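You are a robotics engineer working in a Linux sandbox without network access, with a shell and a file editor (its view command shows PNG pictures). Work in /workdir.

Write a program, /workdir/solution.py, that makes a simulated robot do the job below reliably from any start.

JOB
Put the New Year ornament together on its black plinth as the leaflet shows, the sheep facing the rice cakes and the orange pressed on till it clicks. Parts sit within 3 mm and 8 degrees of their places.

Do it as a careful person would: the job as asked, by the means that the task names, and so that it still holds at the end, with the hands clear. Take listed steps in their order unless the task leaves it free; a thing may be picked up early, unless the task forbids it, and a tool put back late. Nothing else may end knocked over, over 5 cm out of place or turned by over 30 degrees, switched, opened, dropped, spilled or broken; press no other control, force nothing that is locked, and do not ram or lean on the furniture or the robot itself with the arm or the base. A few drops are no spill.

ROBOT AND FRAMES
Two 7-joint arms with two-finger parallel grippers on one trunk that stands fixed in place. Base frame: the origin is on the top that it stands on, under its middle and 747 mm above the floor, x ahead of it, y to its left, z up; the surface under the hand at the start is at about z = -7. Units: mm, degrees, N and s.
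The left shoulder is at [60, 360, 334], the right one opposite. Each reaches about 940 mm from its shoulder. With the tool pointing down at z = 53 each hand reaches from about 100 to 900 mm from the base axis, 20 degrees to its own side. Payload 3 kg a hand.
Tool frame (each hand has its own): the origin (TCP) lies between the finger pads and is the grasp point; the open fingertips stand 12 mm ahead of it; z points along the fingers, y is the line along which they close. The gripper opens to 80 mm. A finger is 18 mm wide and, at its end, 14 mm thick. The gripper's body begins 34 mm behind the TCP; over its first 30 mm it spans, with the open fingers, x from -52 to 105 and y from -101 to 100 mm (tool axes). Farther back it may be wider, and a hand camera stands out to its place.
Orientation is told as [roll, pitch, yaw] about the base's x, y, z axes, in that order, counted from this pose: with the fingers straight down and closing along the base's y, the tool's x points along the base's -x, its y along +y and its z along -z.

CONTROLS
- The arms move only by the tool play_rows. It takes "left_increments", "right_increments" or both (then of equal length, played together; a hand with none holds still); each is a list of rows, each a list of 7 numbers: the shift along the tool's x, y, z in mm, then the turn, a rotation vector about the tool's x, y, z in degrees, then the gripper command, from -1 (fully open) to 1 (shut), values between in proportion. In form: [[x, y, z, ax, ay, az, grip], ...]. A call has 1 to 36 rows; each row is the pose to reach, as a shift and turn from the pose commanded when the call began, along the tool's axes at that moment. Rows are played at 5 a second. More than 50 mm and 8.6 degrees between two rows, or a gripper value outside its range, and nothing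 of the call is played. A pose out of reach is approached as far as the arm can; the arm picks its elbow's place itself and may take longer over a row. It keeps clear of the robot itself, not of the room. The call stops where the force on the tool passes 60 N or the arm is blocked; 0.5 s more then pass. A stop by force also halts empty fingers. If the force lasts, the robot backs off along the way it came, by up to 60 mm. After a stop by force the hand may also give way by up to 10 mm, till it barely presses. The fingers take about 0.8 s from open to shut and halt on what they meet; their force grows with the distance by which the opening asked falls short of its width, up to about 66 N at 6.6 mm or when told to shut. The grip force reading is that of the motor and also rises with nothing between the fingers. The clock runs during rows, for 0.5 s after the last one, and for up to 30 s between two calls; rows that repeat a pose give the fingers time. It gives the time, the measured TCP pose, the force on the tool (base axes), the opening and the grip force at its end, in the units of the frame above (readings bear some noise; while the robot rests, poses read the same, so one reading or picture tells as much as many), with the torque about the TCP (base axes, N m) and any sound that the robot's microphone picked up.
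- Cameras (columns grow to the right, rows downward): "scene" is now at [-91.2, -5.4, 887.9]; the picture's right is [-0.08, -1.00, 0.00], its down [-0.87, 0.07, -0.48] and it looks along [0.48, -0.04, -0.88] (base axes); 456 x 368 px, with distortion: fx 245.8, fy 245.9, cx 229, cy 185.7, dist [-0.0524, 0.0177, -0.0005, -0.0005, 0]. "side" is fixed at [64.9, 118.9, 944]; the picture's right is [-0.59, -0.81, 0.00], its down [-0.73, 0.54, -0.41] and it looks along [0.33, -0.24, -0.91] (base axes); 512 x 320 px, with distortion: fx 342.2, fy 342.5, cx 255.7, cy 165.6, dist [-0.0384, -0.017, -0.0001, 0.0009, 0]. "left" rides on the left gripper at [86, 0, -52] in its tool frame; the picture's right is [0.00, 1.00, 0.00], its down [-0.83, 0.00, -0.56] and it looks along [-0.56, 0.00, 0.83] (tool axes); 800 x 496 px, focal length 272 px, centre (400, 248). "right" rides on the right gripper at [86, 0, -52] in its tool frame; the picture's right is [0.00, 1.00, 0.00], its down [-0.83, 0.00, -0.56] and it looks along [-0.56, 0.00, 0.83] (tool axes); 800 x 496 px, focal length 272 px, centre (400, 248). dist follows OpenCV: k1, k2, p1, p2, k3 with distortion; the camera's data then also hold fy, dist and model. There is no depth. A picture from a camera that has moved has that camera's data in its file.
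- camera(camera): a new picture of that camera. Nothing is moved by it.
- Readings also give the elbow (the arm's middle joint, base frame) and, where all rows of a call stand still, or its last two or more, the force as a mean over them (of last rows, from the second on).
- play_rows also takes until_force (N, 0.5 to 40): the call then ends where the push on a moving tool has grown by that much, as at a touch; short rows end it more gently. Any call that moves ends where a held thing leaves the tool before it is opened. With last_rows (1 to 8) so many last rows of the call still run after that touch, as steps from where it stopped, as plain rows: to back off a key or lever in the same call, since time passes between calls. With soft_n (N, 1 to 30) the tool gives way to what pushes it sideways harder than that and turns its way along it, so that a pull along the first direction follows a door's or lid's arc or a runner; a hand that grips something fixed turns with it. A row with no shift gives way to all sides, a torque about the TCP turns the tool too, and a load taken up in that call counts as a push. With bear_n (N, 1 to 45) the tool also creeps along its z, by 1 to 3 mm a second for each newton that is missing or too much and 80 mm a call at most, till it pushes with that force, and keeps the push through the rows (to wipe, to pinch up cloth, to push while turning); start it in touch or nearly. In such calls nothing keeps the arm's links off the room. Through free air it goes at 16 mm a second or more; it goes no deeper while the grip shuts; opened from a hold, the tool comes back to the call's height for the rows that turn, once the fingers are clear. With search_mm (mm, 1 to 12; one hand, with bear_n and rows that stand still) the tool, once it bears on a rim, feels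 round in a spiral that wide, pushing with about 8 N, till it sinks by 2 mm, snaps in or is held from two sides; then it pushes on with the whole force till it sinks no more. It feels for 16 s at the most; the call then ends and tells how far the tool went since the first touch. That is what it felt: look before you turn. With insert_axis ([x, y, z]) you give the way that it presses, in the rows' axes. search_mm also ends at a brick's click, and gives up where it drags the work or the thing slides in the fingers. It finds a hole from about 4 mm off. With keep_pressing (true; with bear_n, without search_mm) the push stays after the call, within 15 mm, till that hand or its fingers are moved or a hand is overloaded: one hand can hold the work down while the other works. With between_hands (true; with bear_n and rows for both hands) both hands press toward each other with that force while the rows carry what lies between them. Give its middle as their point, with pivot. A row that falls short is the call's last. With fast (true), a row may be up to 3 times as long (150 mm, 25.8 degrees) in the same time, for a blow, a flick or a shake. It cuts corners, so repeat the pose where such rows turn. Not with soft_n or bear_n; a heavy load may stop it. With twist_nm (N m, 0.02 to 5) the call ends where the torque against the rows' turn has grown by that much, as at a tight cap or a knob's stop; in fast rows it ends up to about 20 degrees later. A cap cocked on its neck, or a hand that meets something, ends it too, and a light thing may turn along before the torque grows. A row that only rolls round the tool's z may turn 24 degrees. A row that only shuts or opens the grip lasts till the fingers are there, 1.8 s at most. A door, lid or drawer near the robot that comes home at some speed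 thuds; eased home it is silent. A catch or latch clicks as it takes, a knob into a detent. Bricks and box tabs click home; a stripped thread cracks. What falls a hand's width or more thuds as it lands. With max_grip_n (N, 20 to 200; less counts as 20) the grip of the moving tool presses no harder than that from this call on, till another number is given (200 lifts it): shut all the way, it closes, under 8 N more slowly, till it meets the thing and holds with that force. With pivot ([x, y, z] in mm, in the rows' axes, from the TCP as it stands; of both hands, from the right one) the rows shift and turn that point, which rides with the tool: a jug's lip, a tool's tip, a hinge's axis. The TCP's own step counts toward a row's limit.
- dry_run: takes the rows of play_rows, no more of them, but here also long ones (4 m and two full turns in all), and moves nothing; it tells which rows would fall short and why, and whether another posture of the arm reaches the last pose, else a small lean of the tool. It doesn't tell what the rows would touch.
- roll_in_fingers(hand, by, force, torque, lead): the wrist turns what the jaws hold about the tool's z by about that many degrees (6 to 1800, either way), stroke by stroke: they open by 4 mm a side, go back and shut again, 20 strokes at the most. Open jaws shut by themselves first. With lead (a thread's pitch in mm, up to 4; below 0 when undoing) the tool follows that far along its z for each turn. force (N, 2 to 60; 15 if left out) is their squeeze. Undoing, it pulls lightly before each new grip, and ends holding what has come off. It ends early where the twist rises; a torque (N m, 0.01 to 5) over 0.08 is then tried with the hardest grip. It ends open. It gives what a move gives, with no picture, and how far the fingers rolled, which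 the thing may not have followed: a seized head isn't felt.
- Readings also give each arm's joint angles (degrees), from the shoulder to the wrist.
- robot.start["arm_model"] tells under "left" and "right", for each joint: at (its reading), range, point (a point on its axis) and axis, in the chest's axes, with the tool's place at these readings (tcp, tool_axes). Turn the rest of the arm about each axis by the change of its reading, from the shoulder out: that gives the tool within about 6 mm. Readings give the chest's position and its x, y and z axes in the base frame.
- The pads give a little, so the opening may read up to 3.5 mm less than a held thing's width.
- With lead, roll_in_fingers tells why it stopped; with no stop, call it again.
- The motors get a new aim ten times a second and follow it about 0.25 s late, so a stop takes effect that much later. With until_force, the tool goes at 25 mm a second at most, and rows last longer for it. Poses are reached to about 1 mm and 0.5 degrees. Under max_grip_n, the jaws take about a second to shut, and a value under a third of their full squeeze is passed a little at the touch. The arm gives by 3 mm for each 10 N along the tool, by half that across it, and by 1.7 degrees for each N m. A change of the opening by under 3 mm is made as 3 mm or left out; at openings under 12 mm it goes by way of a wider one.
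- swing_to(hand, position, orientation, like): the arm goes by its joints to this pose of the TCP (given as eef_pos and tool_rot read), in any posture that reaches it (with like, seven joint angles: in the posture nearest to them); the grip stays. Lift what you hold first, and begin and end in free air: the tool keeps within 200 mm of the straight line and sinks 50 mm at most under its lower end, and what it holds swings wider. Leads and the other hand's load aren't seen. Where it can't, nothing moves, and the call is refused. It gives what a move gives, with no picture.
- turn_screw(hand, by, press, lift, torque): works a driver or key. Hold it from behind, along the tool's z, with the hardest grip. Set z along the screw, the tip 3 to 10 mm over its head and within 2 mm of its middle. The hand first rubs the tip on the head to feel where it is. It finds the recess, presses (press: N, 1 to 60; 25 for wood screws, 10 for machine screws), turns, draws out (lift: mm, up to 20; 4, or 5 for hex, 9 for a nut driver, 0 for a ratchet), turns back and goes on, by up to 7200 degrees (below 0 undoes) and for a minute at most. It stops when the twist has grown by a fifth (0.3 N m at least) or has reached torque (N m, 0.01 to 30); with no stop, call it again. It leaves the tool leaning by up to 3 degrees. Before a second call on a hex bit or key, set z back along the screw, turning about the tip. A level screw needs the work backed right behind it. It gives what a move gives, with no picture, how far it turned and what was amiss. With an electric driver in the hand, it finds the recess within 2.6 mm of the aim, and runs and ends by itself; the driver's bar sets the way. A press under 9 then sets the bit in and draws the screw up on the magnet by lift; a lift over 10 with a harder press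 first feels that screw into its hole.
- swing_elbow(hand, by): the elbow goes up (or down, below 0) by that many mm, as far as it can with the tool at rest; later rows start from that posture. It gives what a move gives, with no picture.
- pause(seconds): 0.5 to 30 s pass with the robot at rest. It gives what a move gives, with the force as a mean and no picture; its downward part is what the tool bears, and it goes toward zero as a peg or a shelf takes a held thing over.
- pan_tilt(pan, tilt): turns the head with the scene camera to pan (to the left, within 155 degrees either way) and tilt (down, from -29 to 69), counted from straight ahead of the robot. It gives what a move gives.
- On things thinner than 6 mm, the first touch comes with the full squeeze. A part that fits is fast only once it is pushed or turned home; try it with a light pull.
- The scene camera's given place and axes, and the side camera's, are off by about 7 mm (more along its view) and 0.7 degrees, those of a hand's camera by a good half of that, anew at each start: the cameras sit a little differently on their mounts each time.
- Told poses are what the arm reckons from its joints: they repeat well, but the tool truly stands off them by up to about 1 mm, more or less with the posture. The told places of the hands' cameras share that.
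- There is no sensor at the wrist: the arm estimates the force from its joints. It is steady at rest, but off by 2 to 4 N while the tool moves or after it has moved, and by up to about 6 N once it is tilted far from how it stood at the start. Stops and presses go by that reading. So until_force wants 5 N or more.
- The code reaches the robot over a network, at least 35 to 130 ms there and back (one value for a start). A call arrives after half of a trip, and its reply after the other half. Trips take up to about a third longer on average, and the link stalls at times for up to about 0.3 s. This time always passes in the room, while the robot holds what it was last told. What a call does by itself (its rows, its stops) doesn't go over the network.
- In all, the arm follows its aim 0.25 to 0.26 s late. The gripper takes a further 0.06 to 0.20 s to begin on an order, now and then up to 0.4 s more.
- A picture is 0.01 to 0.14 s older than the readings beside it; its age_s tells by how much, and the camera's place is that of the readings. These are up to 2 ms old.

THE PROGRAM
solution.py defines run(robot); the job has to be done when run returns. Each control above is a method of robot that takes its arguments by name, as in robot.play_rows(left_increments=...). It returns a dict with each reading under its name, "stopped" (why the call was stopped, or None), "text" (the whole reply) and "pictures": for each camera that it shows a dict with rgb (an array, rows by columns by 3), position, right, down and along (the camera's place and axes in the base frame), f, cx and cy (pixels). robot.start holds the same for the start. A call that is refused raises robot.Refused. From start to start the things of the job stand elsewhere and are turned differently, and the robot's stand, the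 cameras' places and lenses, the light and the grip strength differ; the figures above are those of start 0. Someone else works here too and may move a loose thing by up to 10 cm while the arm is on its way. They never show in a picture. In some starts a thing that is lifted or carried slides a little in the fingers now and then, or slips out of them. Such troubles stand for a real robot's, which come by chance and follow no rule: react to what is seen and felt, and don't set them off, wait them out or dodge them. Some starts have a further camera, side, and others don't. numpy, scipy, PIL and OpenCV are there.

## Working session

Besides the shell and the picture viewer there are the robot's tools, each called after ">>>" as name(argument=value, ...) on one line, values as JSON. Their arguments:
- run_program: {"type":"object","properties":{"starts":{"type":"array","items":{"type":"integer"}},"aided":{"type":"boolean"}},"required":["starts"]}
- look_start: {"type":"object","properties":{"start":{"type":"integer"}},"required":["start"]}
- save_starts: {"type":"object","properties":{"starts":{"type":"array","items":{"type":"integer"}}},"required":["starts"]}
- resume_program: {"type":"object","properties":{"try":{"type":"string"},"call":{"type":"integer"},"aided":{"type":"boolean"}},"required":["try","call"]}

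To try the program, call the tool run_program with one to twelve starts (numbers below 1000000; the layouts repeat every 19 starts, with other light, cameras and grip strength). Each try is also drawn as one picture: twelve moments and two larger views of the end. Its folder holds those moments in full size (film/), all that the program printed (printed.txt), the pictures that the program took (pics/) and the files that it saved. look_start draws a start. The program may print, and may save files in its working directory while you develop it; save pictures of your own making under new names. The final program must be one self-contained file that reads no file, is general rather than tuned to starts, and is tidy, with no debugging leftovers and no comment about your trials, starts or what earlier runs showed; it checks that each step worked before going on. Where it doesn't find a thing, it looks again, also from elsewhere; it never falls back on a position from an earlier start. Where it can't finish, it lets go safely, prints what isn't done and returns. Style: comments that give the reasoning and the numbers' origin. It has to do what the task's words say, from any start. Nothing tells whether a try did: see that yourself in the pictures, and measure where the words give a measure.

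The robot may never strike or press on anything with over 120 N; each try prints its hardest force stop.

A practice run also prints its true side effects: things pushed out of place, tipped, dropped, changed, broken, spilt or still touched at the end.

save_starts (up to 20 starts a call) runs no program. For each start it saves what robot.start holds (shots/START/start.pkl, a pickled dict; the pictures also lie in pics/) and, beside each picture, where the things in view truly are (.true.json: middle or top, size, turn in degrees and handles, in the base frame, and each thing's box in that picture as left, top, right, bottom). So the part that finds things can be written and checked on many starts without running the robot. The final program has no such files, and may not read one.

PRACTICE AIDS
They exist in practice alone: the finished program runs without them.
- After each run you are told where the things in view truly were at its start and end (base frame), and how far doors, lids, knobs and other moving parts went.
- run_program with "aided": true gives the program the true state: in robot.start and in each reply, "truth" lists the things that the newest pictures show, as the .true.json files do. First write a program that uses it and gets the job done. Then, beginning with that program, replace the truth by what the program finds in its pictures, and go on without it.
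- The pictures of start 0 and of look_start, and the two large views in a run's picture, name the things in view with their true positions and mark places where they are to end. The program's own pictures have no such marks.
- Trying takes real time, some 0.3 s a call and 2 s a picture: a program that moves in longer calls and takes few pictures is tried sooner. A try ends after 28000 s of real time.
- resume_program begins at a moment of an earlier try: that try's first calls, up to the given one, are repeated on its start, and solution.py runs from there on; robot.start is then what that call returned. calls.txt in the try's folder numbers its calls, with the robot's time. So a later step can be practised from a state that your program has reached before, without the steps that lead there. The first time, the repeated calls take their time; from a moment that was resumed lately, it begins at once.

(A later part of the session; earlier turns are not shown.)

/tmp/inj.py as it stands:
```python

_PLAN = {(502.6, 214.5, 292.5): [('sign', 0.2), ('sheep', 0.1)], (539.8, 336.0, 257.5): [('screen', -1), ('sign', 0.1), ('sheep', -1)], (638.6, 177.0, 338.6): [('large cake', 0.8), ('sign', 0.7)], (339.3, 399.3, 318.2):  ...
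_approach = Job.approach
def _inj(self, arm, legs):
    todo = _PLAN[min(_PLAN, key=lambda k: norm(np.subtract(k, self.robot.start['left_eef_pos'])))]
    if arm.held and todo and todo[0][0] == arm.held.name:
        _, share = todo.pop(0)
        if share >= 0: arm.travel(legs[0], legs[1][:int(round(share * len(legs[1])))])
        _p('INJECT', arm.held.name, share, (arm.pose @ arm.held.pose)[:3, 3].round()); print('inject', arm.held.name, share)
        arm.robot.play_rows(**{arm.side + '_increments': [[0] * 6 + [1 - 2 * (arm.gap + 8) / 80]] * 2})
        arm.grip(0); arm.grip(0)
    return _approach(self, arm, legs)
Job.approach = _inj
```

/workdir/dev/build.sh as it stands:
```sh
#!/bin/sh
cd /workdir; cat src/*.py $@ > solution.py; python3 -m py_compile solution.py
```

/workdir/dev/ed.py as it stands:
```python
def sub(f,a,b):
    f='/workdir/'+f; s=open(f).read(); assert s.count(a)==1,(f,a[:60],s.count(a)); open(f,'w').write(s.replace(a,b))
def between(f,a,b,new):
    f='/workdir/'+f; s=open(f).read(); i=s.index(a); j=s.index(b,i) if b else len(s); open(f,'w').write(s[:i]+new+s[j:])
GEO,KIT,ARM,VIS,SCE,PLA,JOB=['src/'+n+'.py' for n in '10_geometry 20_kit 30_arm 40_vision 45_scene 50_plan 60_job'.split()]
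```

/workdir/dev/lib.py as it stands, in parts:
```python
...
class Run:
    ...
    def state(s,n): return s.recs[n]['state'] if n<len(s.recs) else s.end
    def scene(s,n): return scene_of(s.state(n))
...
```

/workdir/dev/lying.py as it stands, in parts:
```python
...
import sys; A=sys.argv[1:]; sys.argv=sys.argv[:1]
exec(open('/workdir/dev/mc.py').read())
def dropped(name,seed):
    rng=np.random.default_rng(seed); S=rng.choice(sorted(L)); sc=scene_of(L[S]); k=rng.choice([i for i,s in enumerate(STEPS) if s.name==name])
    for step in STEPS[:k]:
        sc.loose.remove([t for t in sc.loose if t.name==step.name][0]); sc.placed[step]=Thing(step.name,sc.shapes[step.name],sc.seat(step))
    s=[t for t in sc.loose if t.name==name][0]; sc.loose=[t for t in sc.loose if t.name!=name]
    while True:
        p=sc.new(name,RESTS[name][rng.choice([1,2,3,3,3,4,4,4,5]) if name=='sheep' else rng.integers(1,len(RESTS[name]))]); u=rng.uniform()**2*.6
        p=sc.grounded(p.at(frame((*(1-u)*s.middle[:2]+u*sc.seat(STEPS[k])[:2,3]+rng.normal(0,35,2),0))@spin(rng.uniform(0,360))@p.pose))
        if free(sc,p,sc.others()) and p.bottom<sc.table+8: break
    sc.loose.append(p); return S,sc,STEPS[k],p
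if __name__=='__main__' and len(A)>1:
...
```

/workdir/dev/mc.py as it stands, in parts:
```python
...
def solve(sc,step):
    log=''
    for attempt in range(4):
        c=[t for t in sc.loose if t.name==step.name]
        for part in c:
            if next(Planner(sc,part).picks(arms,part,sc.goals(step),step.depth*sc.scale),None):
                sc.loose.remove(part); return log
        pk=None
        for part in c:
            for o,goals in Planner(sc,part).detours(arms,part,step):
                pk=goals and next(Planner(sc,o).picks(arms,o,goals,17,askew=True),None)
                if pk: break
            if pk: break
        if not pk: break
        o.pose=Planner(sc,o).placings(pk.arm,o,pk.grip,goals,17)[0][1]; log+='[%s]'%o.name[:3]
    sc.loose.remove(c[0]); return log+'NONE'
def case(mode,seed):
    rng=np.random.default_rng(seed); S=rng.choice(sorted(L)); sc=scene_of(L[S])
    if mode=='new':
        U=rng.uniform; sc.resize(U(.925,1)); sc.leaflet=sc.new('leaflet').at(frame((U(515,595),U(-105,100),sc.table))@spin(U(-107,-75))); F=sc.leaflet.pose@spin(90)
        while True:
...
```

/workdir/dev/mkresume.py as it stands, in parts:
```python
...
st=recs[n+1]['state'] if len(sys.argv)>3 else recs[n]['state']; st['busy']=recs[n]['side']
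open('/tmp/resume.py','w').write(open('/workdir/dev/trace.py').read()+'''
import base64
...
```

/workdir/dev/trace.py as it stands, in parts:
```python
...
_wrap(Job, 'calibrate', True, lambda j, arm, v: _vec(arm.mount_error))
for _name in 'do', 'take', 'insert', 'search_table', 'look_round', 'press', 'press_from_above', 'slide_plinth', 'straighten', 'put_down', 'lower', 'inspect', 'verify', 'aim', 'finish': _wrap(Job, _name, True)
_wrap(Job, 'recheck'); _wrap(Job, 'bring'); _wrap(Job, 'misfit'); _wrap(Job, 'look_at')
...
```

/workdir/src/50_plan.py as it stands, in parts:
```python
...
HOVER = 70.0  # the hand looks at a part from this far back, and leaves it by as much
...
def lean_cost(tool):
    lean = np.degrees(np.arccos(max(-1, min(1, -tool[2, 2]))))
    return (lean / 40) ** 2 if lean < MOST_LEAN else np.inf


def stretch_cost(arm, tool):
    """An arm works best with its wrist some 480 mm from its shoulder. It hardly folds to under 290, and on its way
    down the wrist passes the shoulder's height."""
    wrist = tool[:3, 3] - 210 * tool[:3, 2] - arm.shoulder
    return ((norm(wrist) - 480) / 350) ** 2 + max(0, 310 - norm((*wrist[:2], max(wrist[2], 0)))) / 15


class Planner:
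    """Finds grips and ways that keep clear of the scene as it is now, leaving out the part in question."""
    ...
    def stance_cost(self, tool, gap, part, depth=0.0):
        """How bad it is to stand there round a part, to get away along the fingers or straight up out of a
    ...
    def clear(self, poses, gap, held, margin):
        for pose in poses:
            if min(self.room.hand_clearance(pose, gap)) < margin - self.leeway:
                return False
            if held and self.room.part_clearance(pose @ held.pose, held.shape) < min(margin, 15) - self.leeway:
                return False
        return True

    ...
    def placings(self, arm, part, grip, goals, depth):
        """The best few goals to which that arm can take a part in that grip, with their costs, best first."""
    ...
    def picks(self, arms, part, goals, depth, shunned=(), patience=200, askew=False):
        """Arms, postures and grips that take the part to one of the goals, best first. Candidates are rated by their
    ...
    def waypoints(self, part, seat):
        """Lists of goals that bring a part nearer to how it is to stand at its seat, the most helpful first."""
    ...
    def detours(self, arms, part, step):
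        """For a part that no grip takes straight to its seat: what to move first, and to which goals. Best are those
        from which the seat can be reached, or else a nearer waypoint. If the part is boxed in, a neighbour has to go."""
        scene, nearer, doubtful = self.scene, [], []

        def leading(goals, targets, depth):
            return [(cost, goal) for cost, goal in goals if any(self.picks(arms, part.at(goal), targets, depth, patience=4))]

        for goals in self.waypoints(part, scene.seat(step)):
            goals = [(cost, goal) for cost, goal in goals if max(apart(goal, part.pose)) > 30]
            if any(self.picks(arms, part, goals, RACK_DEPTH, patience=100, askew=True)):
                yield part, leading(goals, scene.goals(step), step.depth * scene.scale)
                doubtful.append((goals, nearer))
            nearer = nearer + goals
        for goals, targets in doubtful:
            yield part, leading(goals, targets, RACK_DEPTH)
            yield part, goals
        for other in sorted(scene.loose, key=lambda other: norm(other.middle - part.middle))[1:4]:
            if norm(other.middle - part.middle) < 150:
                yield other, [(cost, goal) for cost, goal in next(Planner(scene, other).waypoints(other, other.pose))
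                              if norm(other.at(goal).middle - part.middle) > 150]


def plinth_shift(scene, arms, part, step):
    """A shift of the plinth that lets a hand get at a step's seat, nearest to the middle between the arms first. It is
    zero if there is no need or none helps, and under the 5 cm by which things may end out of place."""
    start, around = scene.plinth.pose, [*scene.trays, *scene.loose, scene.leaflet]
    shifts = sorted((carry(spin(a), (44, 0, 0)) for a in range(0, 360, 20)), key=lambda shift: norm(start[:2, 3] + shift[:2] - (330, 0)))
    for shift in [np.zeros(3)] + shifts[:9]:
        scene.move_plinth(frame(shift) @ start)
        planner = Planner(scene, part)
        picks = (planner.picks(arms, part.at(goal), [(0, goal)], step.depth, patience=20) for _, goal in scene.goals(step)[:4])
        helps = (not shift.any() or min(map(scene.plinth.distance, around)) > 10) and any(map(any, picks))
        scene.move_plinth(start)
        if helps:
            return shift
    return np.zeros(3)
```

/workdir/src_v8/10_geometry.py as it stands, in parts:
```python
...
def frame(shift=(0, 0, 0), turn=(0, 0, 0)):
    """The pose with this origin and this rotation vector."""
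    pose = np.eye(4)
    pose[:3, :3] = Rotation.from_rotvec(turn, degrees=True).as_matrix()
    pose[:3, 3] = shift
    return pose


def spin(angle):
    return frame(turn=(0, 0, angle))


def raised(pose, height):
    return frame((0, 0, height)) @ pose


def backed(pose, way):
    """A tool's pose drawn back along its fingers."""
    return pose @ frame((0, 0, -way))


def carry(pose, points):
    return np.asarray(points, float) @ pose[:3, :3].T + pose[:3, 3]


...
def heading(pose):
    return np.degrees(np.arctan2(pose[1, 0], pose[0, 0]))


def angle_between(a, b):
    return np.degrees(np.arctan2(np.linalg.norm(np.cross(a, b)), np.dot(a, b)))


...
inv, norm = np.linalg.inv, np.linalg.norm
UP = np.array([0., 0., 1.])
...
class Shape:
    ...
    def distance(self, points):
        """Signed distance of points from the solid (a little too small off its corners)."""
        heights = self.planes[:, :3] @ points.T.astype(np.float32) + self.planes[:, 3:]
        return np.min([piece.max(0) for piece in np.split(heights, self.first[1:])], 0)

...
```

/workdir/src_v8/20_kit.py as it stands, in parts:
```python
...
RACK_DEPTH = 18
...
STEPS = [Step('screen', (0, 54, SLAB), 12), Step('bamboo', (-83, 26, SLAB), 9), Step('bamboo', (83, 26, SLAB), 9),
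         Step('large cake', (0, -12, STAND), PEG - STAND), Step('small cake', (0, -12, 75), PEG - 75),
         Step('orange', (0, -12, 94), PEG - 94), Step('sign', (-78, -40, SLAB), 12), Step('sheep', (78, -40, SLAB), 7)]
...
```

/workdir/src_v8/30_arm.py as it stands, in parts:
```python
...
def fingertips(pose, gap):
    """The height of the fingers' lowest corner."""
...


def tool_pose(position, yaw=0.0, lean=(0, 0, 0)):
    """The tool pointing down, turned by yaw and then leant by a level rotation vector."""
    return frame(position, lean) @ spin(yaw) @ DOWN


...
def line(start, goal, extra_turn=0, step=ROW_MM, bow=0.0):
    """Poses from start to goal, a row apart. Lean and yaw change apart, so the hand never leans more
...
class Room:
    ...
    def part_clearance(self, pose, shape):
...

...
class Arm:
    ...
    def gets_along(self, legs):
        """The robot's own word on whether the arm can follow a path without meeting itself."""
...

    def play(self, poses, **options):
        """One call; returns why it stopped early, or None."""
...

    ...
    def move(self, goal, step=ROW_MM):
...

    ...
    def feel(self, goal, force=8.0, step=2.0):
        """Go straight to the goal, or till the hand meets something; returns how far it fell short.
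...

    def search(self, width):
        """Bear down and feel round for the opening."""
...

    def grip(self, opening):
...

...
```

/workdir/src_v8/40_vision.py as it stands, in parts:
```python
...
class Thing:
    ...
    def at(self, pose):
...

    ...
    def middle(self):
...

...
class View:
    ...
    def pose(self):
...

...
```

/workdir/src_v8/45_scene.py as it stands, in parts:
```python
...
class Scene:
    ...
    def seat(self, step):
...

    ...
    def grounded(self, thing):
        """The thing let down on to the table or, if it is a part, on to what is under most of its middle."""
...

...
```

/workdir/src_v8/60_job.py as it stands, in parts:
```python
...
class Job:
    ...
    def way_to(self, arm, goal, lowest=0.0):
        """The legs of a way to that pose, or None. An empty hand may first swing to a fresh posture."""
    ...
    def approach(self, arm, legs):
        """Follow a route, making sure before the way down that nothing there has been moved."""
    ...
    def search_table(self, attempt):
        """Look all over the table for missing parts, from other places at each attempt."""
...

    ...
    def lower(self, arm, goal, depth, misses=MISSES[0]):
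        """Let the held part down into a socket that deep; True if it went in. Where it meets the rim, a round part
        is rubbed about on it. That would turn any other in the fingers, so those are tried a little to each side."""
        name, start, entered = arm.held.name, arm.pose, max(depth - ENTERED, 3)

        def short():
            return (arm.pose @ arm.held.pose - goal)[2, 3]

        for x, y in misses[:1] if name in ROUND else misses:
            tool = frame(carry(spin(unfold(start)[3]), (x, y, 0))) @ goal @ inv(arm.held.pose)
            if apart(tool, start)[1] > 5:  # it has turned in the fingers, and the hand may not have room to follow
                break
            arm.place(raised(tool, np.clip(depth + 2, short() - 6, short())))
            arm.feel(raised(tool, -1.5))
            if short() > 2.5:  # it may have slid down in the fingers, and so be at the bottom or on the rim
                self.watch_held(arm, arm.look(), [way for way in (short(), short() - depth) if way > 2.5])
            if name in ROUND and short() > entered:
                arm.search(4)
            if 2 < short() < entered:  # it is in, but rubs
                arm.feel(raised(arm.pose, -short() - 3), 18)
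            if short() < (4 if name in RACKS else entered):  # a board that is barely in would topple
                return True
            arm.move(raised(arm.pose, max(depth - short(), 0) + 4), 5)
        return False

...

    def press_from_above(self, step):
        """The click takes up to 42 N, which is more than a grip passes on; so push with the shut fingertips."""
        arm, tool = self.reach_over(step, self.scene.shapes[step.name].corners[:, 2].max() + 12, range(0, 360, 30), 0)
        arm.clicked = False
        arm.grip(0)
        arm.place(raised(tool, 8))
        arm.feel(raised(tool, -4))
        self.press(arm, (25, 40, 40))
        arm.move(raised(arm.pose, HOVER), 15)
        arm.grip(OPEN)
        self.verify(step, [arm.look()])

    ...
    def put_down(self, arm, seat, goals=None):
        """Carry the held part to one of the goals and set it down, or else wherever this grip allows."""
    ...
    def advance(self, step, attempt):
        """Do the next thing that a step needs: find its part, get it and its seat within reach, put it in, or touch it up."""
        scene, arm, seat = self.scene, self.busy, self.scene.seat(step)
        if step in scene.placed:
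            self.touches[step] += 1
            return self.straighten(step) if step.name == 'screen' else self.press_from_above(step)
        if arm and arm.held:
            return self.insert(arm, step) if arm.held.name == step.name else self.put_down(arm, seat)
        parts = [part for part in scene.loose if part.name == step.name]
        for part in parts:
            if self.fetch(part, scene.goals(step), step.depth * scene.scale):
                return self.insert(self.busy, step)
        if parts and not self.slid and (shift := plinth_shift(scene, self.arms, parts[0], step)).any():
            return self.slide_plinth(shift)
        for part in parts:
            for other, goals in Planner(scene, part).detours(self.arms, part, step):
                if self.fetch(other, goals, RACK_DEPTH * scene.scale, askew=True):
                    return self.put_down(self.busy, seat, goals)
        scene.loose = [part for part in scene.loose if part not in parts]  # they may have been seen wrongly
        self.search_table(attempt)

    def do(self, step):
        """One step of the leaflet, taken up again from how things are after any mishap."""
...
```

```bash
cd /workdir && export OMP_NUM_THREADS=1 OPENBLAS_NUM_THREADS=1; python3 - <<'EOF'
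s=open('/workdir/dev/mc.py').read()
a="o.pose=Planner(sc,o).placings(pk.arm,o,pk.grip,goals,17)[0][1]; log+='[%s]'%o.name[:3]"
b="""o.pose=Planner(sc,o).placings(pk.arm,o,pk.grip,goals,17)[0][1]; log+='[%s %d %s %.0f]'%(o.name[:3],len(goals),o.middle[:2].round(),angle_between(o.pose[:3,2],UP))
        if .9<o.pose[2,2]<.99: o.pose=sc.grounded(o.at(frame(o.pose[:3,3])@spin(heading(o.pose)))).pose"""
assert a in s; open('/workdir/dev/mc.py','w').write(s.replace(a,b))
EOF
(timeout 570 python3 dev/lying.py sheep 'range(0,10)' > /tmp/b0.txt 2>&1 &) ; timeout 570 python3 dev/lying.py sheep 'range(13,24)' > /tmp/b1.txt 2>&1; cat /tmp/b0.txt /tmp/b1.txt
```

```text
0 L16 [ 219. -129.] [ 0. -1.  0.] d135 [she 17 [272. -80.] 90][she 70 [416. 364.] 20] 77
1 L11 [ 377. -212.] [0. 1. 0.] d32 [she 63 [284. 208.] 20] 58
2 L16 [ 236. -170.] [0. 1. 0.] d165 [she 69 [ 248. -152.] 20] 53
3 L16 [ 270. -131.] [0. 1. 0.] d147 NONE 2
4 L14 [ 311. -208.] [0. 1. 0.] d99 [she 18 [332. 148.] 90][she 69 [296. 220.] 20] 72
5 L14 [ 289. -138.] [ 0. -1.  0.] d48 [she 19 [332. 148.] 90][she 69 [296. 220.] 20] 83
6 L9 [ 382. -148.] [ 0. -1.  0.] d20 [she 16 [272. 208.] 90][she 63 [332. 160.] 20] 86
7 L18 [ 441. -438.] [ 0. -1.  0.] d157 [she 60 [260. 148.] 20] 76
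13 L17 [ 278. -365.] [ 0. -1.  0.] d100 [she 58 [236. 160.] 20] 73
14 L2 [ 249. -348.] [ 0. -1.  0.] d138 [she 61 [392. 184.] 20] 79
15 L17 [ 248. -337.] [ 0. -1.  0.] d78 [she 20 [284. 100.] 90][she 58 [308. 172.] 20] 89
16 L12 [ 251. -160.] [ 0. -1.  0.] d9 NONE 2
17 L15 [ 194. -218.] [ 0. -1.  0.] d172 [she 21 [ 224. -104.] 90][she 67 [ 356. -236.] 20] 88
18 L17 [ 299. -386.] [0. 1. 0.] d113 [she 19 [284. 100.] 90][she 58 [236. 160.] 20] 100
19 L12 [ 226. -138.] [0. 1. 0.] d3 NONE 2
20 L17 [ 335. -385.] [0. 1. 0.] d112 [she 19 [308. 172.] 90][she 58 [236. 160.] 20] 96
```

```bash
cd /workdir && grep -c "slipped out" runs/0{12,13,14,15,16,17,18,19,20,21,22,23,24,36}_*/printed.txt 2>/dev/null | grep -v ":0" | while IFS=: read f n; do echo "$(dirname $f | cut -d/ -f2): $(grep 'slipped out' $f | cut -d: -f1 | tr '\n' ',') => $(tail -1 $f | cut -c1-60)"; done; ls -d runs/0{12,13,14,15,16,17,18,19,20,21,22,23,24,36}_* | wc -l; cat dev/mkinject.py; sed -n 20,135p src/30_arm.py | grep -n "def " ; sed -n 130,286p src/30_arm.py
```

```text
013_start7: screen, => Not in place: screen, bamboo, bamboo, large cake, small cake
016_start22: bamboo,bamboo, => The ornament is together.
021_start40: sheep, => The ornament is together.
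024_start71: the small cake slipped out of the fingers, => The ornament is together.
036_start16: sheep,sheep, => Not done: the sheep could not be put in its place; the sheep
88
# mkinject.py "{start: [(name, share of the way across)], ...}" -> /tmp/inj.py (dev only: lets go of a carried part to exercise the recovery)
import sys, pickle
plan = eval(sys.argv[1])
key = {tuple(pickle.load(open(f'/workdir/shots/{s}/start.pkl', 'rb'))['left_eef_pos']): v for s, v in plan.items()}
open('/tmp/inj.py', 'w').write('''
_PLAN = %r
_approach = Job.approach
def _inj(self, arm, legs):
    todo = _PLAN[min(_PLAN, key=lambda k: norm(np.subtract(k, self.robot.start['left_eef_pos'])))]
    if arm.held and todo and todo[0][0] == arm.held.name:
        _, share = todo.pop(0)
        if share >= 0: arm.travel(legs[0], legs[1][:int(round(share * len(legs[1])))])
        _p('INJECT', arm.held.name, share, (arm.pose @ arm.held.pose)[:3, 3].round()); print('inject', arm.held.name, share)
        arm.robot.play_rows(**{arm.side + '_increments': [[0] * 6 + [1 - 2 * (arm.gap + 8) / 80]] * 2})
        arm.grip(0); arm.grip(0)
    return _approach(self, arm, legs)
Job.approach = _inj
''' % key)
15:def finger_frames(gap):
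19:def fingertips(pose, gap):
24:def tool_pose(position, yaw=0.0, lean=(0, 0, 0)):
29:def unfold(pose):
35:def line(start, goal, extra_turn=0, step=ROW_MM, bow=0.0):
55:    def __init__(self, start, side):
67:    def forward(self, joints):
78:    def follow(self, joints, poses, margin):
99:    def balls(self, joints):
113:    def __init__(self, table, clouds):
    """What the arm has to keep clear of: the table's plane and points on everything else."""

    def __init__(self, table, clouds):
        self.table, self.things = table, cKDTree(np.vstack([np.zeros((0, 3)), *clouds]))
        self.points = np.asfortranarray(np.vstack([TRUNK.cloud, *clouds]), np.float32)

    def near(self, pose, middle, half):
        """The points in a box that rides with a pose, in that pose's frame."""
        back = inv(pose @ frame(middle)).astype(np.float32)
        local = back[:3, :3] @ self.points.T + back[:3, 3:]
        return local[:, (np.abs(local) < np.float32(half)[:, None]).all(0)].T + middle

    def hand_clearance(self, pose, gap, floor=-np.inf):
        """Distances of the hand's body and of its fingers from the room; for the fingers, from what is over that floor."""
        near = self.near(pose, (30, 0, -95), (115, 135, 135))
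        body = HAND.distance(near[near[:, 2] < -8]).min(initial=carry(pose, HAND.corners)[:, 2].min() - self.table)
        x, y, z = near.T
        near = near[(np.abs(x) < 35) & (np.abs(y) < gap / 2 + 50) & (z > -55) & (near @ pose[2, :3] + pose[2, 3] > floor + 2)]
        fingers = min(FINGER.distance(near * (1, side, 1) - (0, gap / 2, 0)).min(initial=np.inf) for side in (1, -1))
        return body, min(fingers, fingertips(pose, gap) - self.table) if floor < self.table - 9 else fingers

    def part_clearance(self, pose, shape):
        near = self.near(pose, shape.middle, np.ptp(shape.corners, axis=0) / 2 + 25)
        return shape.distance(near).min(initial=carry(pose, shape.corners)[:, 2].min() - self.table)

    def arm_clearance(self, arm, joints, tool):
        """Distance of an arm's links from the room, and of its hand too from the other arm.
        The balls are roomy and the robot guards itself, so they may reach 30 mm into the robot."""
        centres, radii = arm.model.balls(joints)
        things = np.minimum(self.things.query(centres, distance_upper_bound=200)[0], centres[:, 2] - self.table)
        mirror = (1, -SIDE[arm.side], 1)
        robot = np.minimum(TRUNK.distance(centres), WAITING.distance(centres * mirror)) + 30
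        return min((np.minimum(things, robot) - radii).min(), WAITING.distance(carry(tool, HAND.cloud[::23]) * mirror).min())


class Trouble(Exception):
    """A step didn't go as meant; it is tried again from how things are then."""


class Slip(Trouble):
    """A part has left the fingers."""


class Arm:
    """One arm and its hand: where they are, and the calls that move them."""

    def __init__(self, robot, side):
        self.robot, self.side, self.model = robot, side, Kinematics(robot.start, side)
        self.shoulder = self.model.points[1]
        self.opening = OPEN
        self.held = None  # a Thing, with its pose in the tool's frame as last seen
        self.holds = []  # and that pose as the fingers took it, and as it lay after each slide
        self.width = 0.0  # the gap at which they took it
        self.clicked = False
        self.mount_error = np.eye(4)  # how its camera truly sits, counted from its told pose
        self.note(robot.start)

    def note(self, reply):
        self.reply = reply
        self.pose = frame(reply[self.side + '_eef_pos'])
        self.pose[:3, :3] = Rotation.from_euler('xyz', reply[self.side + '_tool_rot'], degrees=True).as_matrix()
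        self.pose = self.pose @ DOWN
        self.joints = np.array(reply[self.side + '_joint angles'])
        self.gap = reply[self.side + '_finger_gap']
        self.clicked |= bool(re.search('heard:.*(snap|click)', reply.get('text') or ''))
        if self.held and (self.gap < 0.45 * self.width or 'left the tool' in (reply['stopped'] or '')):
            name, self.held = self.held.name, None
            self.grip(self.width + RELEASE)  # or they would shut on the peg, and lift the plinth by it
            raise Slip(f'the {name} slipped out of the fingers')

    def rows(self, poses):
        """Rows count from the measured pose, so that each call makes up for what the last fell short.
        Their rotation vectors keep growing past half a turn, so that the way round stays the same."""
        rows, turn = [], np.zeros(3)
        for step in inv(self.pose) @ np.array(poses):
            short = turn_of(step)
            turn = min((short, short - 360 * short / max(norm(short), 1e-9)), key=lambda option: norm(option - turn))
            rows.append([*step[:3, 3].tolist(), *turn.tolist(), 1 - 2 * self.opening / OPEN])
        return {self.side + '_increments': rows}

    def gets_along(self, legs):
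        """The robot's own word on whether the arm can follow a path without meeting itself."""
        stride = sum(map(len, legs)) // (36 - len(legs)) + 1
        poses = [pose for leg in legs for pose in leg[::-stride][::-1]]
        return not poses or 'would fall short' not in self.robot.dry_run(**self.rows(poses))['text']

    def play(self, poses, **options):
        """One call; returns why it stopped early, or None."""
        self.note(self.robot.play_rows(**self.rows(poses), **options))
        return self.reply['stopped']

    def travel(self, *legs):
        """Go through free air, halting after each leg so that no corner is cut."""
        for leg in legs:
            for k in range(0, len(leg), 20):  # 20 rows turn by less than half a turn
                end, stopped = leg[k:k + 20][-1], self.play(leg[k:k + 20])
                if not stopped and 3 < apart(self.pose, end)[0] < 20:  # the arm springs back after a push
                    stopped = self.play(line(self.pose, end))
                way, turn = apart(self.pose, end)
                if stopped or way > 8 or turn > 4:
                    raise Trouble(f'the {self.side} arm did not get through ({stopped or "out of reach"})')

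    def move(self, goal, step=ROW_MM):
        self.travel(line(self.pose, goal, step=step))

    def place(self, goal):
        """A move ends up to 1 mm off, and the sockets have half that for play; so make up for it."""
        for _ in range(3):
            self.move(goal, 10)
            if apart(self.pose, goal)[0] < 0.3:
                break

    def feel(self, goal, force=8.0, step=2.0):
        """Go straight to the goal, or till the hand meets something; returns how far it fell short.
        A stop comes 0.25 s late, which at 2 mm a row adds some 8 N."""
        self.play(line(self.pose, goal, step=max(step, apart(self.pose, goal)[0] / 35))[:36], until_force=force)
        return apart(self.pose, goal)[0]

    def search(self, width):
        """Bear down and feel round for the opening."""
        self.play([self.pose] * 2, bear_n=10, search_mm=width, insert_axis=(-self.pose[2, :3]).tolist())

    def grip(self, opening):
        self.opening = min(opening, OPEN)
        self.play([self.pose] * 2)

    def pinch(self):
        """Shut the jaws, softly till they meet the part; at full speed they would knock it against what it stands on."""
        self.opening = 0
        for force in 20, 200:  # the least that can be asked, and no limit
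            self.play([self.pose] * 2, max_grip_n=force)

    def look(self):
        return View(self.robot.camera(camera=self.side)['pictures'][self.side], self)

    def posture(self, bearing, yaw=0.0, elbow=0.0):
        """Joints that hold the hand about 400 mm up, well over the leaflet, pointing down with this yaw
        and at this bearing from the shoulder."""
        mirror = -SIDE[self.side]
        return np.array([mirror * (bearing - elbow * 0.8), -30, mirror * elbow, 137, 0, 73, mirror * (bearing - yaw)], float)

    def swing(self, joints, splits=3):
        """Go by the joints. A swing may not bulge by more than 200 mm, so a wide or a refused one is made in halves."""
        pose = self.model.forward(joints)[0]
        angles = Rotation.from_matrix((pose @ DOWN)[:3, :3]).as_euler('xyz', degrees=True)
        try:
            if abs(joints[0] - self.joints[0]) < 95 or not splits:
                self.note(self.robot.swing_to(hand=self.side, position=pose[:3, 3].tolist(),
                                              orientation=angles.tolist(), like=joints.tolist()))
                if apart(self.pose, pose)[0] > 30:
                    raise Trouble(f'the {self.side} arm did not swing through')
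                return
        except self.robot.Refused:
            if not splits:
                raise
        self.swing((self.joints + joints) / 2, splits - 1)
        self.swing(joints, splits - 1)
```

```bash
cd /workdir && export OMP_NUM_THREADS=1 OPENBLAS_NUM_THREADS=1; python3 - <<'EOF'
exec(open('/workdir/dev/ed.py').read())
sub(PLA,"""                              if norm(other.at(goal).middle - part.middle) > 150]
""","""                              if norm(other.at(goal).middle - part.middle) > 150]

    def drags(self, arms, part, seat):
        \"\"\"Ways to draw a boxed-in part with the shut fingertips to where it can be gripped, the shortest first:
        the arm, its pose on the part's top, and the shift.\"\"\"
        goals, top = sum(self.waypoints(part, seat), []), carry(part.pose, part.shape.corners)[:, 2].max()
        tools = [backed(tool_pose((*part.middle[:2], top), yaw) @ frame(turn=(0, lean, 0)), 12)
                 for yaw in range(0, 360, 20) for lean in range(-45, 46, 15)]
        tools = [(self.stance_cost(tool, 0, part) + 3 * lean_cost(tool), tool)
                 for tool in (raised(tool, top - fingertips(tool, 0)) for tool in tools)]
        options = [(cost + stretch_cost(arm, tool), arm, tool) for cost, tool in tools if cost < np.inf for arm in arms]
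        options.sort(key=lambda option: option[0])
        for length, bearing in itertools.product((25, 50, 80, 120), range(0, 360, 15)):
            shift = frame(carry(spin(bearing), (length, 0, 0)))
            if all(self.room.part_clearance(raised(pose, 2.5), part.shape) > 0.5 for pose in line(part.pose, shift @ part.pose, step=12)):
                free = [(arm, tool, shift) for _, arm, tool in options if self.clear(line(tool, shift @ tool, step=12), 0, None, 2)]
                if free and any(self.picks(arms, self.scene.grounded(part.at(shift @ part.pose)), goals, RACK_DEPTH, patience=10)):
                    yield from free[:6]
""")
sub(JOB,"""    def press_from_above(self, step):
""","""    def draw_out(self, part, seat):
        \"\"\"Bear lightly on a boxed-in part with the shut fingertips and draw it out; False if they don't get at it.\"\"\"
        for arm, tool, shift in itertools.islice(Planner(self.scene, part).drags(self.arms, part, seat), 18):
            hover = backed(tool, HOVER)
            legs = self.way_to(arm, hover)
            if legs and arm.gets_along(legs + [line(hover, tool), line(tool, shift @ tool)]):
                self.approach(arm, legs)
                self.scene.loose.remove(part)
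                self.unsure = True
                arm.grip(0)
                arm.feel(raised(tool, 6), step=4)
                arm.feel(raised(tool, -6), 6)
                arm.bear(line(arm.pose, shift @ arm.pose, step=4), 6)
                arm.move(raised(arm.pose, 12), 6)
                arm.move(backed(arm.pose, HOVER), 15)
                return True
        return False

    def press_from_above(self, step):
""")
sub(JOB,"""                    return self.put_down(self.busy, seat, goals)
        scene.loose = [part for part in scene.loose if part not in parts]  # they may have been seen wrongly
        self.search_table(attempt)
""","""                    return self.put_down(self.busy, seat, goals)
        if not any(self.draw_out(part, seat) for part in parts):
            scene.loose = [part for part in scene.loose if part not in parts]  # they may have been seen wrongly
            self.search_table(attempt)
""")
sub(JOB,"arm.search(4)","arm.bear([arm.pose] * 2, 10, search_mm=4)")
sub(ARM,"""    def search(self, width):
        \"\"\"Bear down and feel round for the opening.\"\"\"
        self.play([self.pose] * 2, bear_n=10, search_mm=width, insert_axis=(-self.pose[2, :3]).tolist())
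""","""    def bear(self, poses, force, **options):
        \"\"\"Go through these poses, bearing straight down with that force.\"\"\"
        self.play(poses, bear_n=force, insert_axis=(-self.pose[2, :3]).tolist(), **options)
""")
s=open('/workdir/dev/mc.py').read()
a="        if not pk: break\n"
b="""        if not pk:
            d=next(Planner(sc,c[0]).drags(arms,c[0],sc.seat(step)),None)
            if not d: break
            c[0].pose=sc.grounded(c[0].at(d[2]@c[0].pose)).pose; log+='<drag %s lean %.0f>'%(d[2][:2,3].round(),angle_between(d[1][:3,2],-UP))
            if os.environ.get('QUICK'): sc.loose.remove(c[0]); return log
            continue
"""
assert a in s; open('/workdir/dev/mc.py','w').write(s.replace(a,b))
s=open('/workdir/dev/trace.py').read(); open('/workdir/dev/trace.py','w').write(s.replace("'slide_plinth',","'slide_plinth', 'draw_out',"))
EOF
sed -n 35,52p src/30_arm.py | head -0; grep -n "def line" -A16 src/30_arm.py; grep -n "def distance" -A10 src/10_geometry.py | head -30;  QUICK=1 timeout 570 python3 dev/lying.py sheep '[3,11,12,16,19]'
```

```text
54:def line(start, goal, extra_turn=0, step=ROW_MM, bow=0.0):
55-    """Poses from start to goal, a row apart. Lean and yaw change apart, so the hand never leans more
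56-    than at one of the ends; extra_turn (+-360) takes the yaw the long way round, and bow bends the
57-    middle of the way forward."""
58-    a = unfold(start)
59-    change = unfold(goal) - a
60-    change[3] = wrap(change[3]) + extra_turn
61-    rows = int(max((norm(change[:3]) + 3 * bow) / step, (abs(change[3]) + norm(change[4:])) / ROW_DEGREES)) + 1
62-    shares = np.arange(1, rows + 1) / rows
63-    steps = a + np.outer(shares, change)
64-    steps[:, 0] += bow * np.sin(np.pi * shares)
65-    poses = np.tile(np.eye(4), (rows, 1, 1))
66-    turns = Rotation.from_rotvec(steps[:, 4:], degrees=True) * Rotation.from_euler('z', steps[:, 3], degrees=True)
67-    poses[:, :3, :3], poses[:, :3, 3] = turns.as_matrix() @ DOWN[:3, :3], steps[:, :3]
68-    return list(poses)
69-
70-
148:    def distance(self, points):
149-        """Signed distance of points from the solid (a little too small off its corners)."""
150-        heights = self.planes[:, :3] @ points.T.astype(np.float32) + self.planes[:, 3:]
151-        return np.min([piece.max(0) for piece in np.split(heights, self.first[1:])], 0)
152-
153-    def cast(self, origin, rays):
154-        """For each ray, how many of its lengths away it meets the solid (or inf), the piece and the face."""
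155-        slope = rays.astype(np.float32) @ self.planes[:, :3].T
156-        slope[slope == 0] = 1e-9
157-        reach = -(self.planes[:, :3] @ origin.astype(np.float32) + self.planes[:, 3]) / slope
158-        inward = np.where(slope < 0, reach, 0)
3 L16 [ 270. -131.] [0. 1. 0.] d147 <drag [13. 22.] lean 0> 5
11 L2 [ 278. -210.] [0. 1. 0.] d32 <drag [25.  0.] lean 15> 5
12 L13 [ 251. -200.] [0. 1. 0.] d24 <drag [-18. -18.] lean 15> 14
16 L12 [ 251. -160.] [ 0. -1.  0.] d9 <drag [18. 18.] lean 0> 8
19 L12 [ 226. -138.] [0. 1. 0.] d3 <drag [-25.   0.] lean 15> 6
```

```bash
cd /workdir && export OMP_NUM_THREADS=1 OPENBLAS_NUM_THREADS=1; python3 - <<'EOF'
exec(open('/workdir/dev/ed.py').read())
between(PLA,"    def drags(self","\n\ndef plinth_shift",'''    def drags(self, arms, part, step):
        """Ways to draw a boxed-in part with the shut fingertips to where it can be gripped, the shortest first:
        the arm, its pose on the part's top, and the shift."""
        scene, top, options = self.scene, carry(part.pose, part.shape.corners)[:, 2].max(), []
        goals = sum(self.waypoints(part, scene.seat(step)), scene.goals(step))
        for yaw, lean in itertools.product(range(0, 360, 20), range(-45, 46, 15)):
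            tool = backed(tool_pose(part.middle, yaw) @ frame(turn=(0, lean, 0)), 12)
            tool = raised(tool, top - fingertips(tool, 0))
            cost = self.stance_cost(tool, 0, part) + 3 * lean_cost(tool)
            options += [(cost + stretch_cost(arm, tool), arm, tool) for arm in arms if cost < np.inf]
        options.sort(key=lambda option: option[0])
        for length, bearing in itertools.product((32, 60, 88, 120), range(0, 360, 15)):
            shifts = [frame(carry(spin(bearing), (way, 0, 0))) for way in range(length, 0, -4)]
            if all(self.room.part_clearance(raised(shift @ part.pose, 2.5), part.shape) > 0.5 for shift in shifts):
                free = [(arm, tool, shifts[0]) for _, arm, tool in options if self.clear(shifts[::3] @ tool, 0, None, 2)]
                if free and any(self.picks(arms, scene.grounded(part.at(shifts[0] @ part.pose)), goals, RACK_DEPTH, patience=10)):
                    yield from free[:6]
''')
sub(JOB,"def draw_out(self, part, seat):","def draw_out(self, part, step):")
sub(JOB,".drags(self.arms, part, seat)",".drags(self.arms, part, step)")
sub(JOB,"self.draw_out(part, seat)","self.draw_out(part, step)")
s=open('/workdir/dev/mc.py').read(); open('/workdir/dev/mc.py','w').write(s.replace("drags(arms,c[0],sc.seat(step))","drags(arms,c[0],step)"))
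EOF
cat dev/boxed.py | head -20; cat > /tmp/t2.py <<'EOF'
import sys; A=sys.argv[1:]; sys.argv=sys.argv[:1]
exec(open('/workdir/dev/mc.py').read())
for d,name in [('035_start0','sign'),('035_start9','sign'),('035_start10','sign'),('034_start4','sheep'),('034_start6','large cake'),('034_start6','small cake'),('034_start16','orange')]:
    R=Run(d); step=[s for s in STEPS if s.name==name][0]
    ns=[n for n in range(len(R.recs)) if any(t[0]==name for t in R.state(n)['loose']) and len(R.state(n)['placed'])==STEPS.index(step)]
    if not ns: continue
    sc=R.scene(ns[-1]); p=[t for t in sc.loose if t.name==name][0]; t0=time.time()
    print(d,name,ns[-1],len(R.recs),p.middle.round(),p.pose[2,:3].round(2),'d%.0f'%p.distance(sc.plinth),solve(sc,step),round(time.time()-t0),flush=True)
EOF
QUICK=1 timeout 570 python3 /tmp/t2.py
```

```text
# boxed.py mode seeds : cases in which no grip at all gets at the part (and no neighbour is to blame)
import sys; A=sys.argv[1:]; sys.argv=sys.argv[:1]
exec(open('/workdir/dev/mc.py').read())
C=collections.Counter()
for seed in eval(A[1]):
    S,sc,(step,)=case(A[0],seed); p=[t for t in sc.loose if t.name==step.name][0]; key=(p.name,round(angle_between(p.pose[:3,2],UP)/45)*45)
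    def free_(): 
        pl=Planner(sc,p)
        return any(pl.picks(arms,p,sc.goals(step),step.depth)) or any(any(pl.picks(arms,p,g,18,patience=100,askew=True)) for g in list(pl.waypoints(p,sc.seat(step)))[::-1])
    r='ok'
    if not free_():
        sc.loose=[p]; r='neighbour' if free_() else 'STUCK'
    C[(*key,r)]+=1
    if r=='STUCK': print(seed,'L%d'%S,key,p.middle.round(),{o.name:round(float(p.distance(o))) for o in sc.others(p)+[sc.leaflet] if p.distance(o)<90},flush=True)
print(sorted(C.items()))
035_start0 sign 66 177 [383. 119.  28.] [-0.01  0.    1.  ] d105  2
035_start9 sign 163 177 [376. 172.  34.] [-0. -0.  1.] d105  1
035_start10 sign 199 206 [295. 125.  -0.] [-0.03 -1.   -0.02] d58 [sig 35 [284. 136.] 91][sig 35 [284. 136.] 91][sig 35 [284. 136.] 91][sig 35 [284. 136.] 91]NONE 24
034_start4 sheep 90 192 [ 284. -129.   18.] [ 0.98 -0.18 -0.11] d59 [she 68 [416. 232.] 20] 87
034_start6 large cake 41 160 [294. 161.  13.] [-0.01  0.    1.  ] d78  7
034_start6 small cake 49 160 [ 359. -244.   11.] [-0. -0.  1.] d51  2
034_start16 orange 60 171 [497. 344.   4.] [-0.  0.  1.] d137  1
```

```bash
cd /workdir && export OMP_NUM_THREADS=1 OPENBLAS_NUM_THREADS=1; for d in 035_start0 035_start9 035_start10 034_start6 034_start16; do echo $d; grep "= fetch" runs/$d/trace.txt | grep False | sed -E "s/ +/ /g; s/\].*/]/" | awk '{$1="";$2=""; print}' | uniq | tail -4; done; (QUICK=1 timeout 400 python3 dev/lying.py sign 'range(0,12)' > /tmp/b0.txt 2>&1 &) ; QUICK=1 timeout 400 python3 dev/lying.py sign 'range(12,24)' > /tmp/b1.txt 2>&1; sleep 30; cat /tmp/b0.txt /tmp/b1.txt
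```

```text
035_start0
  = fetch sign[ 387.5 40.6 -4.5 -30.5 107.9 -107. ]
  = fetch sign[ 387.2 40.6 -4.3 -33.6 108.4 -108.4]
  = fetch sign[ 387.5 40.5 -4.6 -31.9 109.2 -106.5]
  = fetch sign[ 387.4 40.4 -3.5 -31.8 108.6 -106.9]
035_start9
  = fetch sign[432.7 147.6 -0.6 -86.9 7.7 7.1]
  = fetch sign[432.7 145.9 0.2 -87.6 6. 4.8]
  = fetch sign[432.9 145.4 3.1 -91.8 7.8 6.7]
  = fetch sign[292.8 -73.8 51.9 -90.8 -7.5 10.4]
035_start10
  = fetch sign[ 344.2 82.5 -2.7 -20.7 -121. 117.8]
  = fetch sign[ 310.6 159.7 0.6 -33.5 -107.2 108. ]
  = fetch sign[ 280.3 166.7 1.2 -6. 121.2 -122.6]
  = fetch sign[270.6 144.9 0.5 -44.8 98.3 -95.3]
034_start6
  = fetch small cake[224.6 -55.2 37.4 -7. 99.5 -29.1]
  = fetch small cake[220.9 -67.8 37.1 19.8 96.2 -5.8]
034_start16
0 L16 [358. 310.] [0. 1. 0.] d71 NONE 16
1 L11 [389. -39.] [0. 1. 0.] d12 NONE 10
2 L16 [358. 318.] [0. 1. 0.] d84 NONE 20
3 L16 [260. 205.] [0. 1. 0.] d19 NONE 4
4 L14 [309. 106.] [0. 1. 0.] d38 NONE 24
5 L14 [352. 142.] [0. 1. 0.] d61 NONE 22
6 L9 [342.  39.] [0. 1. 0.] d25 NONE 13
7 L18 [392. -51.] [0. 1. 0.] d31 NONE 11
12 L13 [357. 202.] [0. 1. 0.] d116 <drag [-31.  -8.] lean 0> 3
13 L17 [395. -37.] [0. 1. 0.] d25 NONE 2
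14 L2 [320.  10.] [0. 1. 0.] d16 NONE 12
15 L17 [351. 154.] [0. 1. 0.] d83 NONE 9
16 L12 [331. 235.] [0. 1. 0.] d104 NONE 7
17 L15 [402. 242.] [0. 1. 0.] d102 <drag [-28.  16.] lean 0> 3
18 L17 [275. 109.] [0. 1. 0.] d70 NONE 17
19 L12 [358. 101.] [0. 1. 0.] d21 NONE 2
20 L17 [288. 113.] [0. 1. 0.] d70 NONE 15
21 L4 [333. 197.] [0. 1. 0.] d108 NONE 17
22 L15 [351. 300.] [0. 1. 0.] d126 <drag [-32.   0.] lean 0> 3
23 L0 [343.  31.] [0. 1. 0.] d47 NONE 9
```

```bash
cd /workdir && export OMP_NUM_THREADS=1 OPENBLAS_NUM_THREADS=1; pkill -f lying.py; sed -i 's/^    sc.loose.append(p); return S,sc,STEPS\[k\],p/    if name=="sign": p.pose=p.pose@spin(180)\n&/' dev/lying.py; (timeout 500 python3 dev/lying.py sign 'range(0,12)' > /tmp/b0.txt 2>&1 &) ; timeout 500 python3 dev/lying.py sign 'range(12,24)' > /tmp/b1.txt 2>&1; sleep 20; cat /tmp/b0.txt /tmp/b1.txt
```

```text
0 L16 [358. 310.] [ 0. -1.  0.] d71 [sig 12 [356. 304.] 90] 7
1 L11 [389. -39.] [ 0. -1.  0.] d11 [sig 14 [344. 160.] 90] 13
2 L16 [358. 318.] [ 0. -1.  0.] d84 [sig 12 [416. 352.] 90] 8
3 L16 [260. 205.] [ 0. -1.  0.] d19 <drag [23. 23.] lean 30>[sig 11 [356. 304.] 90] 11
4 L14 [309. 106.] [ 0. -1.  0.] d38 [sig 14 [332. 148.] 90] 9
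5 L14 [352. 142.] [ 0. -1.  0.] d61 ok 1
6 L9 [342.  39.] [ 0. -1.  0.] d25 [sig 8 [356. 244.] 90][sig 2 [378. 172.] 0] 14
7 L18 [392. -51.] [ 0. -1.  0.] d31 [sig 11 [332. 160.] 90] 5
8 L14 [278.  81.] [ 0. -1.  0.] d8 [sig 14 [332. 148.] 90] 11
9 L9 [287. 188.] [ 0. -1.  0.] d93 [sig 8 [332. 172.] 90][sig 2 [378. 172.] 0] 13
10 L15 [352. 211.] [ 0. -1.  0.] d75 ok 1
11 L2 [396. -16.] [ 0. -1.  0.] d3 [sig 17 [356. 112.] 90] 6
12 L13 [357. 202.] [ 0. -1.  0.] d116 ok 1
13 L17 [395. -37.] [ 0. -1.  0.] d25 NONE 2
14 L2 [320.  10.] [ 0. -1.  0.] d16 [sig 17 [392. 184.] 90] 5
15 L17 [351. 154.] [ 0. -1.  0.] d83 <drag [-16.  28.] lean 0>[sig 2 [324.  99.] 0] 6
16 L12 [331. 235.] [ 0. -1.  0.] d104 [sig 12 [272. 220.] 90] 14
17 L15 [402. 242.] [ 0. -1.  0.] d102 ok 1
18 L17 [275. 109.] [ 0. -1.  0.] d70 [sig 10 [272. 112.] 90][sig 2 [324.  99.] 0] 16
19 L12 [358. 101.] [ 0. -1.  0.] d21 NONE 3
20 L17 [288. 113.] [ 0. -1.  0.] d70 [sig 2 [324.  99.] 0] 4
21 L4 [333. 197.] [ 0. -1.  0.] d108 [sig 16 [380. 160.] 90] 7
22 L15 [351. 300.] [ 0. -1.  0.] d126 <drag [-31.   8.] lean 0>[sig 2 [393. 298.] 1] 6
23 L0 [343.  31.] [ 0. -1.  0.] d47 [sig 10 [356. 172.] 90] 18
```

```bash
cd /workdir && pkill -f lying.py; python3 dev/mkinject.py "{16:[('sign',0.15),('sheep',0.15)], 4:[('sign',0.35),('sheep',0.35)], 2:[('sign',0.1),('sheep',0.1)], 12:[('sign',0.3),('sheep',0.3)], 0:[('sign',0.3),('sheep',0.2)], 10:[('sign',0.3),('sheep',0.25)]}" && cat >> /tmp/inj.py <<'EOF'
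_skipped, _drawn = [], []
_do2, _isdone, _adv = Job.do, Job.is_done, Job.advance
def _do3(self, step):
    try: _do2(self, step)
    except Trouble as t:
        print('SKIP', t); _skipped.append(step)
        if step.name == 'sheep': raise
Job.do = _do3
Job.is_done = lambda self, step: step in _skipped or _isdone(self, step)
_insp = Job.inspect
Job.inspect = lambda self: bool(_skipped) or _insp(self)
def _advance(self, step, attempt):
    for part in self.scene.loose:
        if part.name == step.name and step.name in ('sign', 'sheep') and part.pose[2, 2] < 0.5 and step not in _drawn and not (self.busy and self.busy.held):
            _drawn.append(step)
            if self.draw_out(part, step): return print('forced drag', step.name)
    return _adv(self, step, attempt)
Job.advance = _advance
TRIES = 10
EOF
dev/build.sh dev/trace.py /tmp/inj.py
```

```text
(no output)
```

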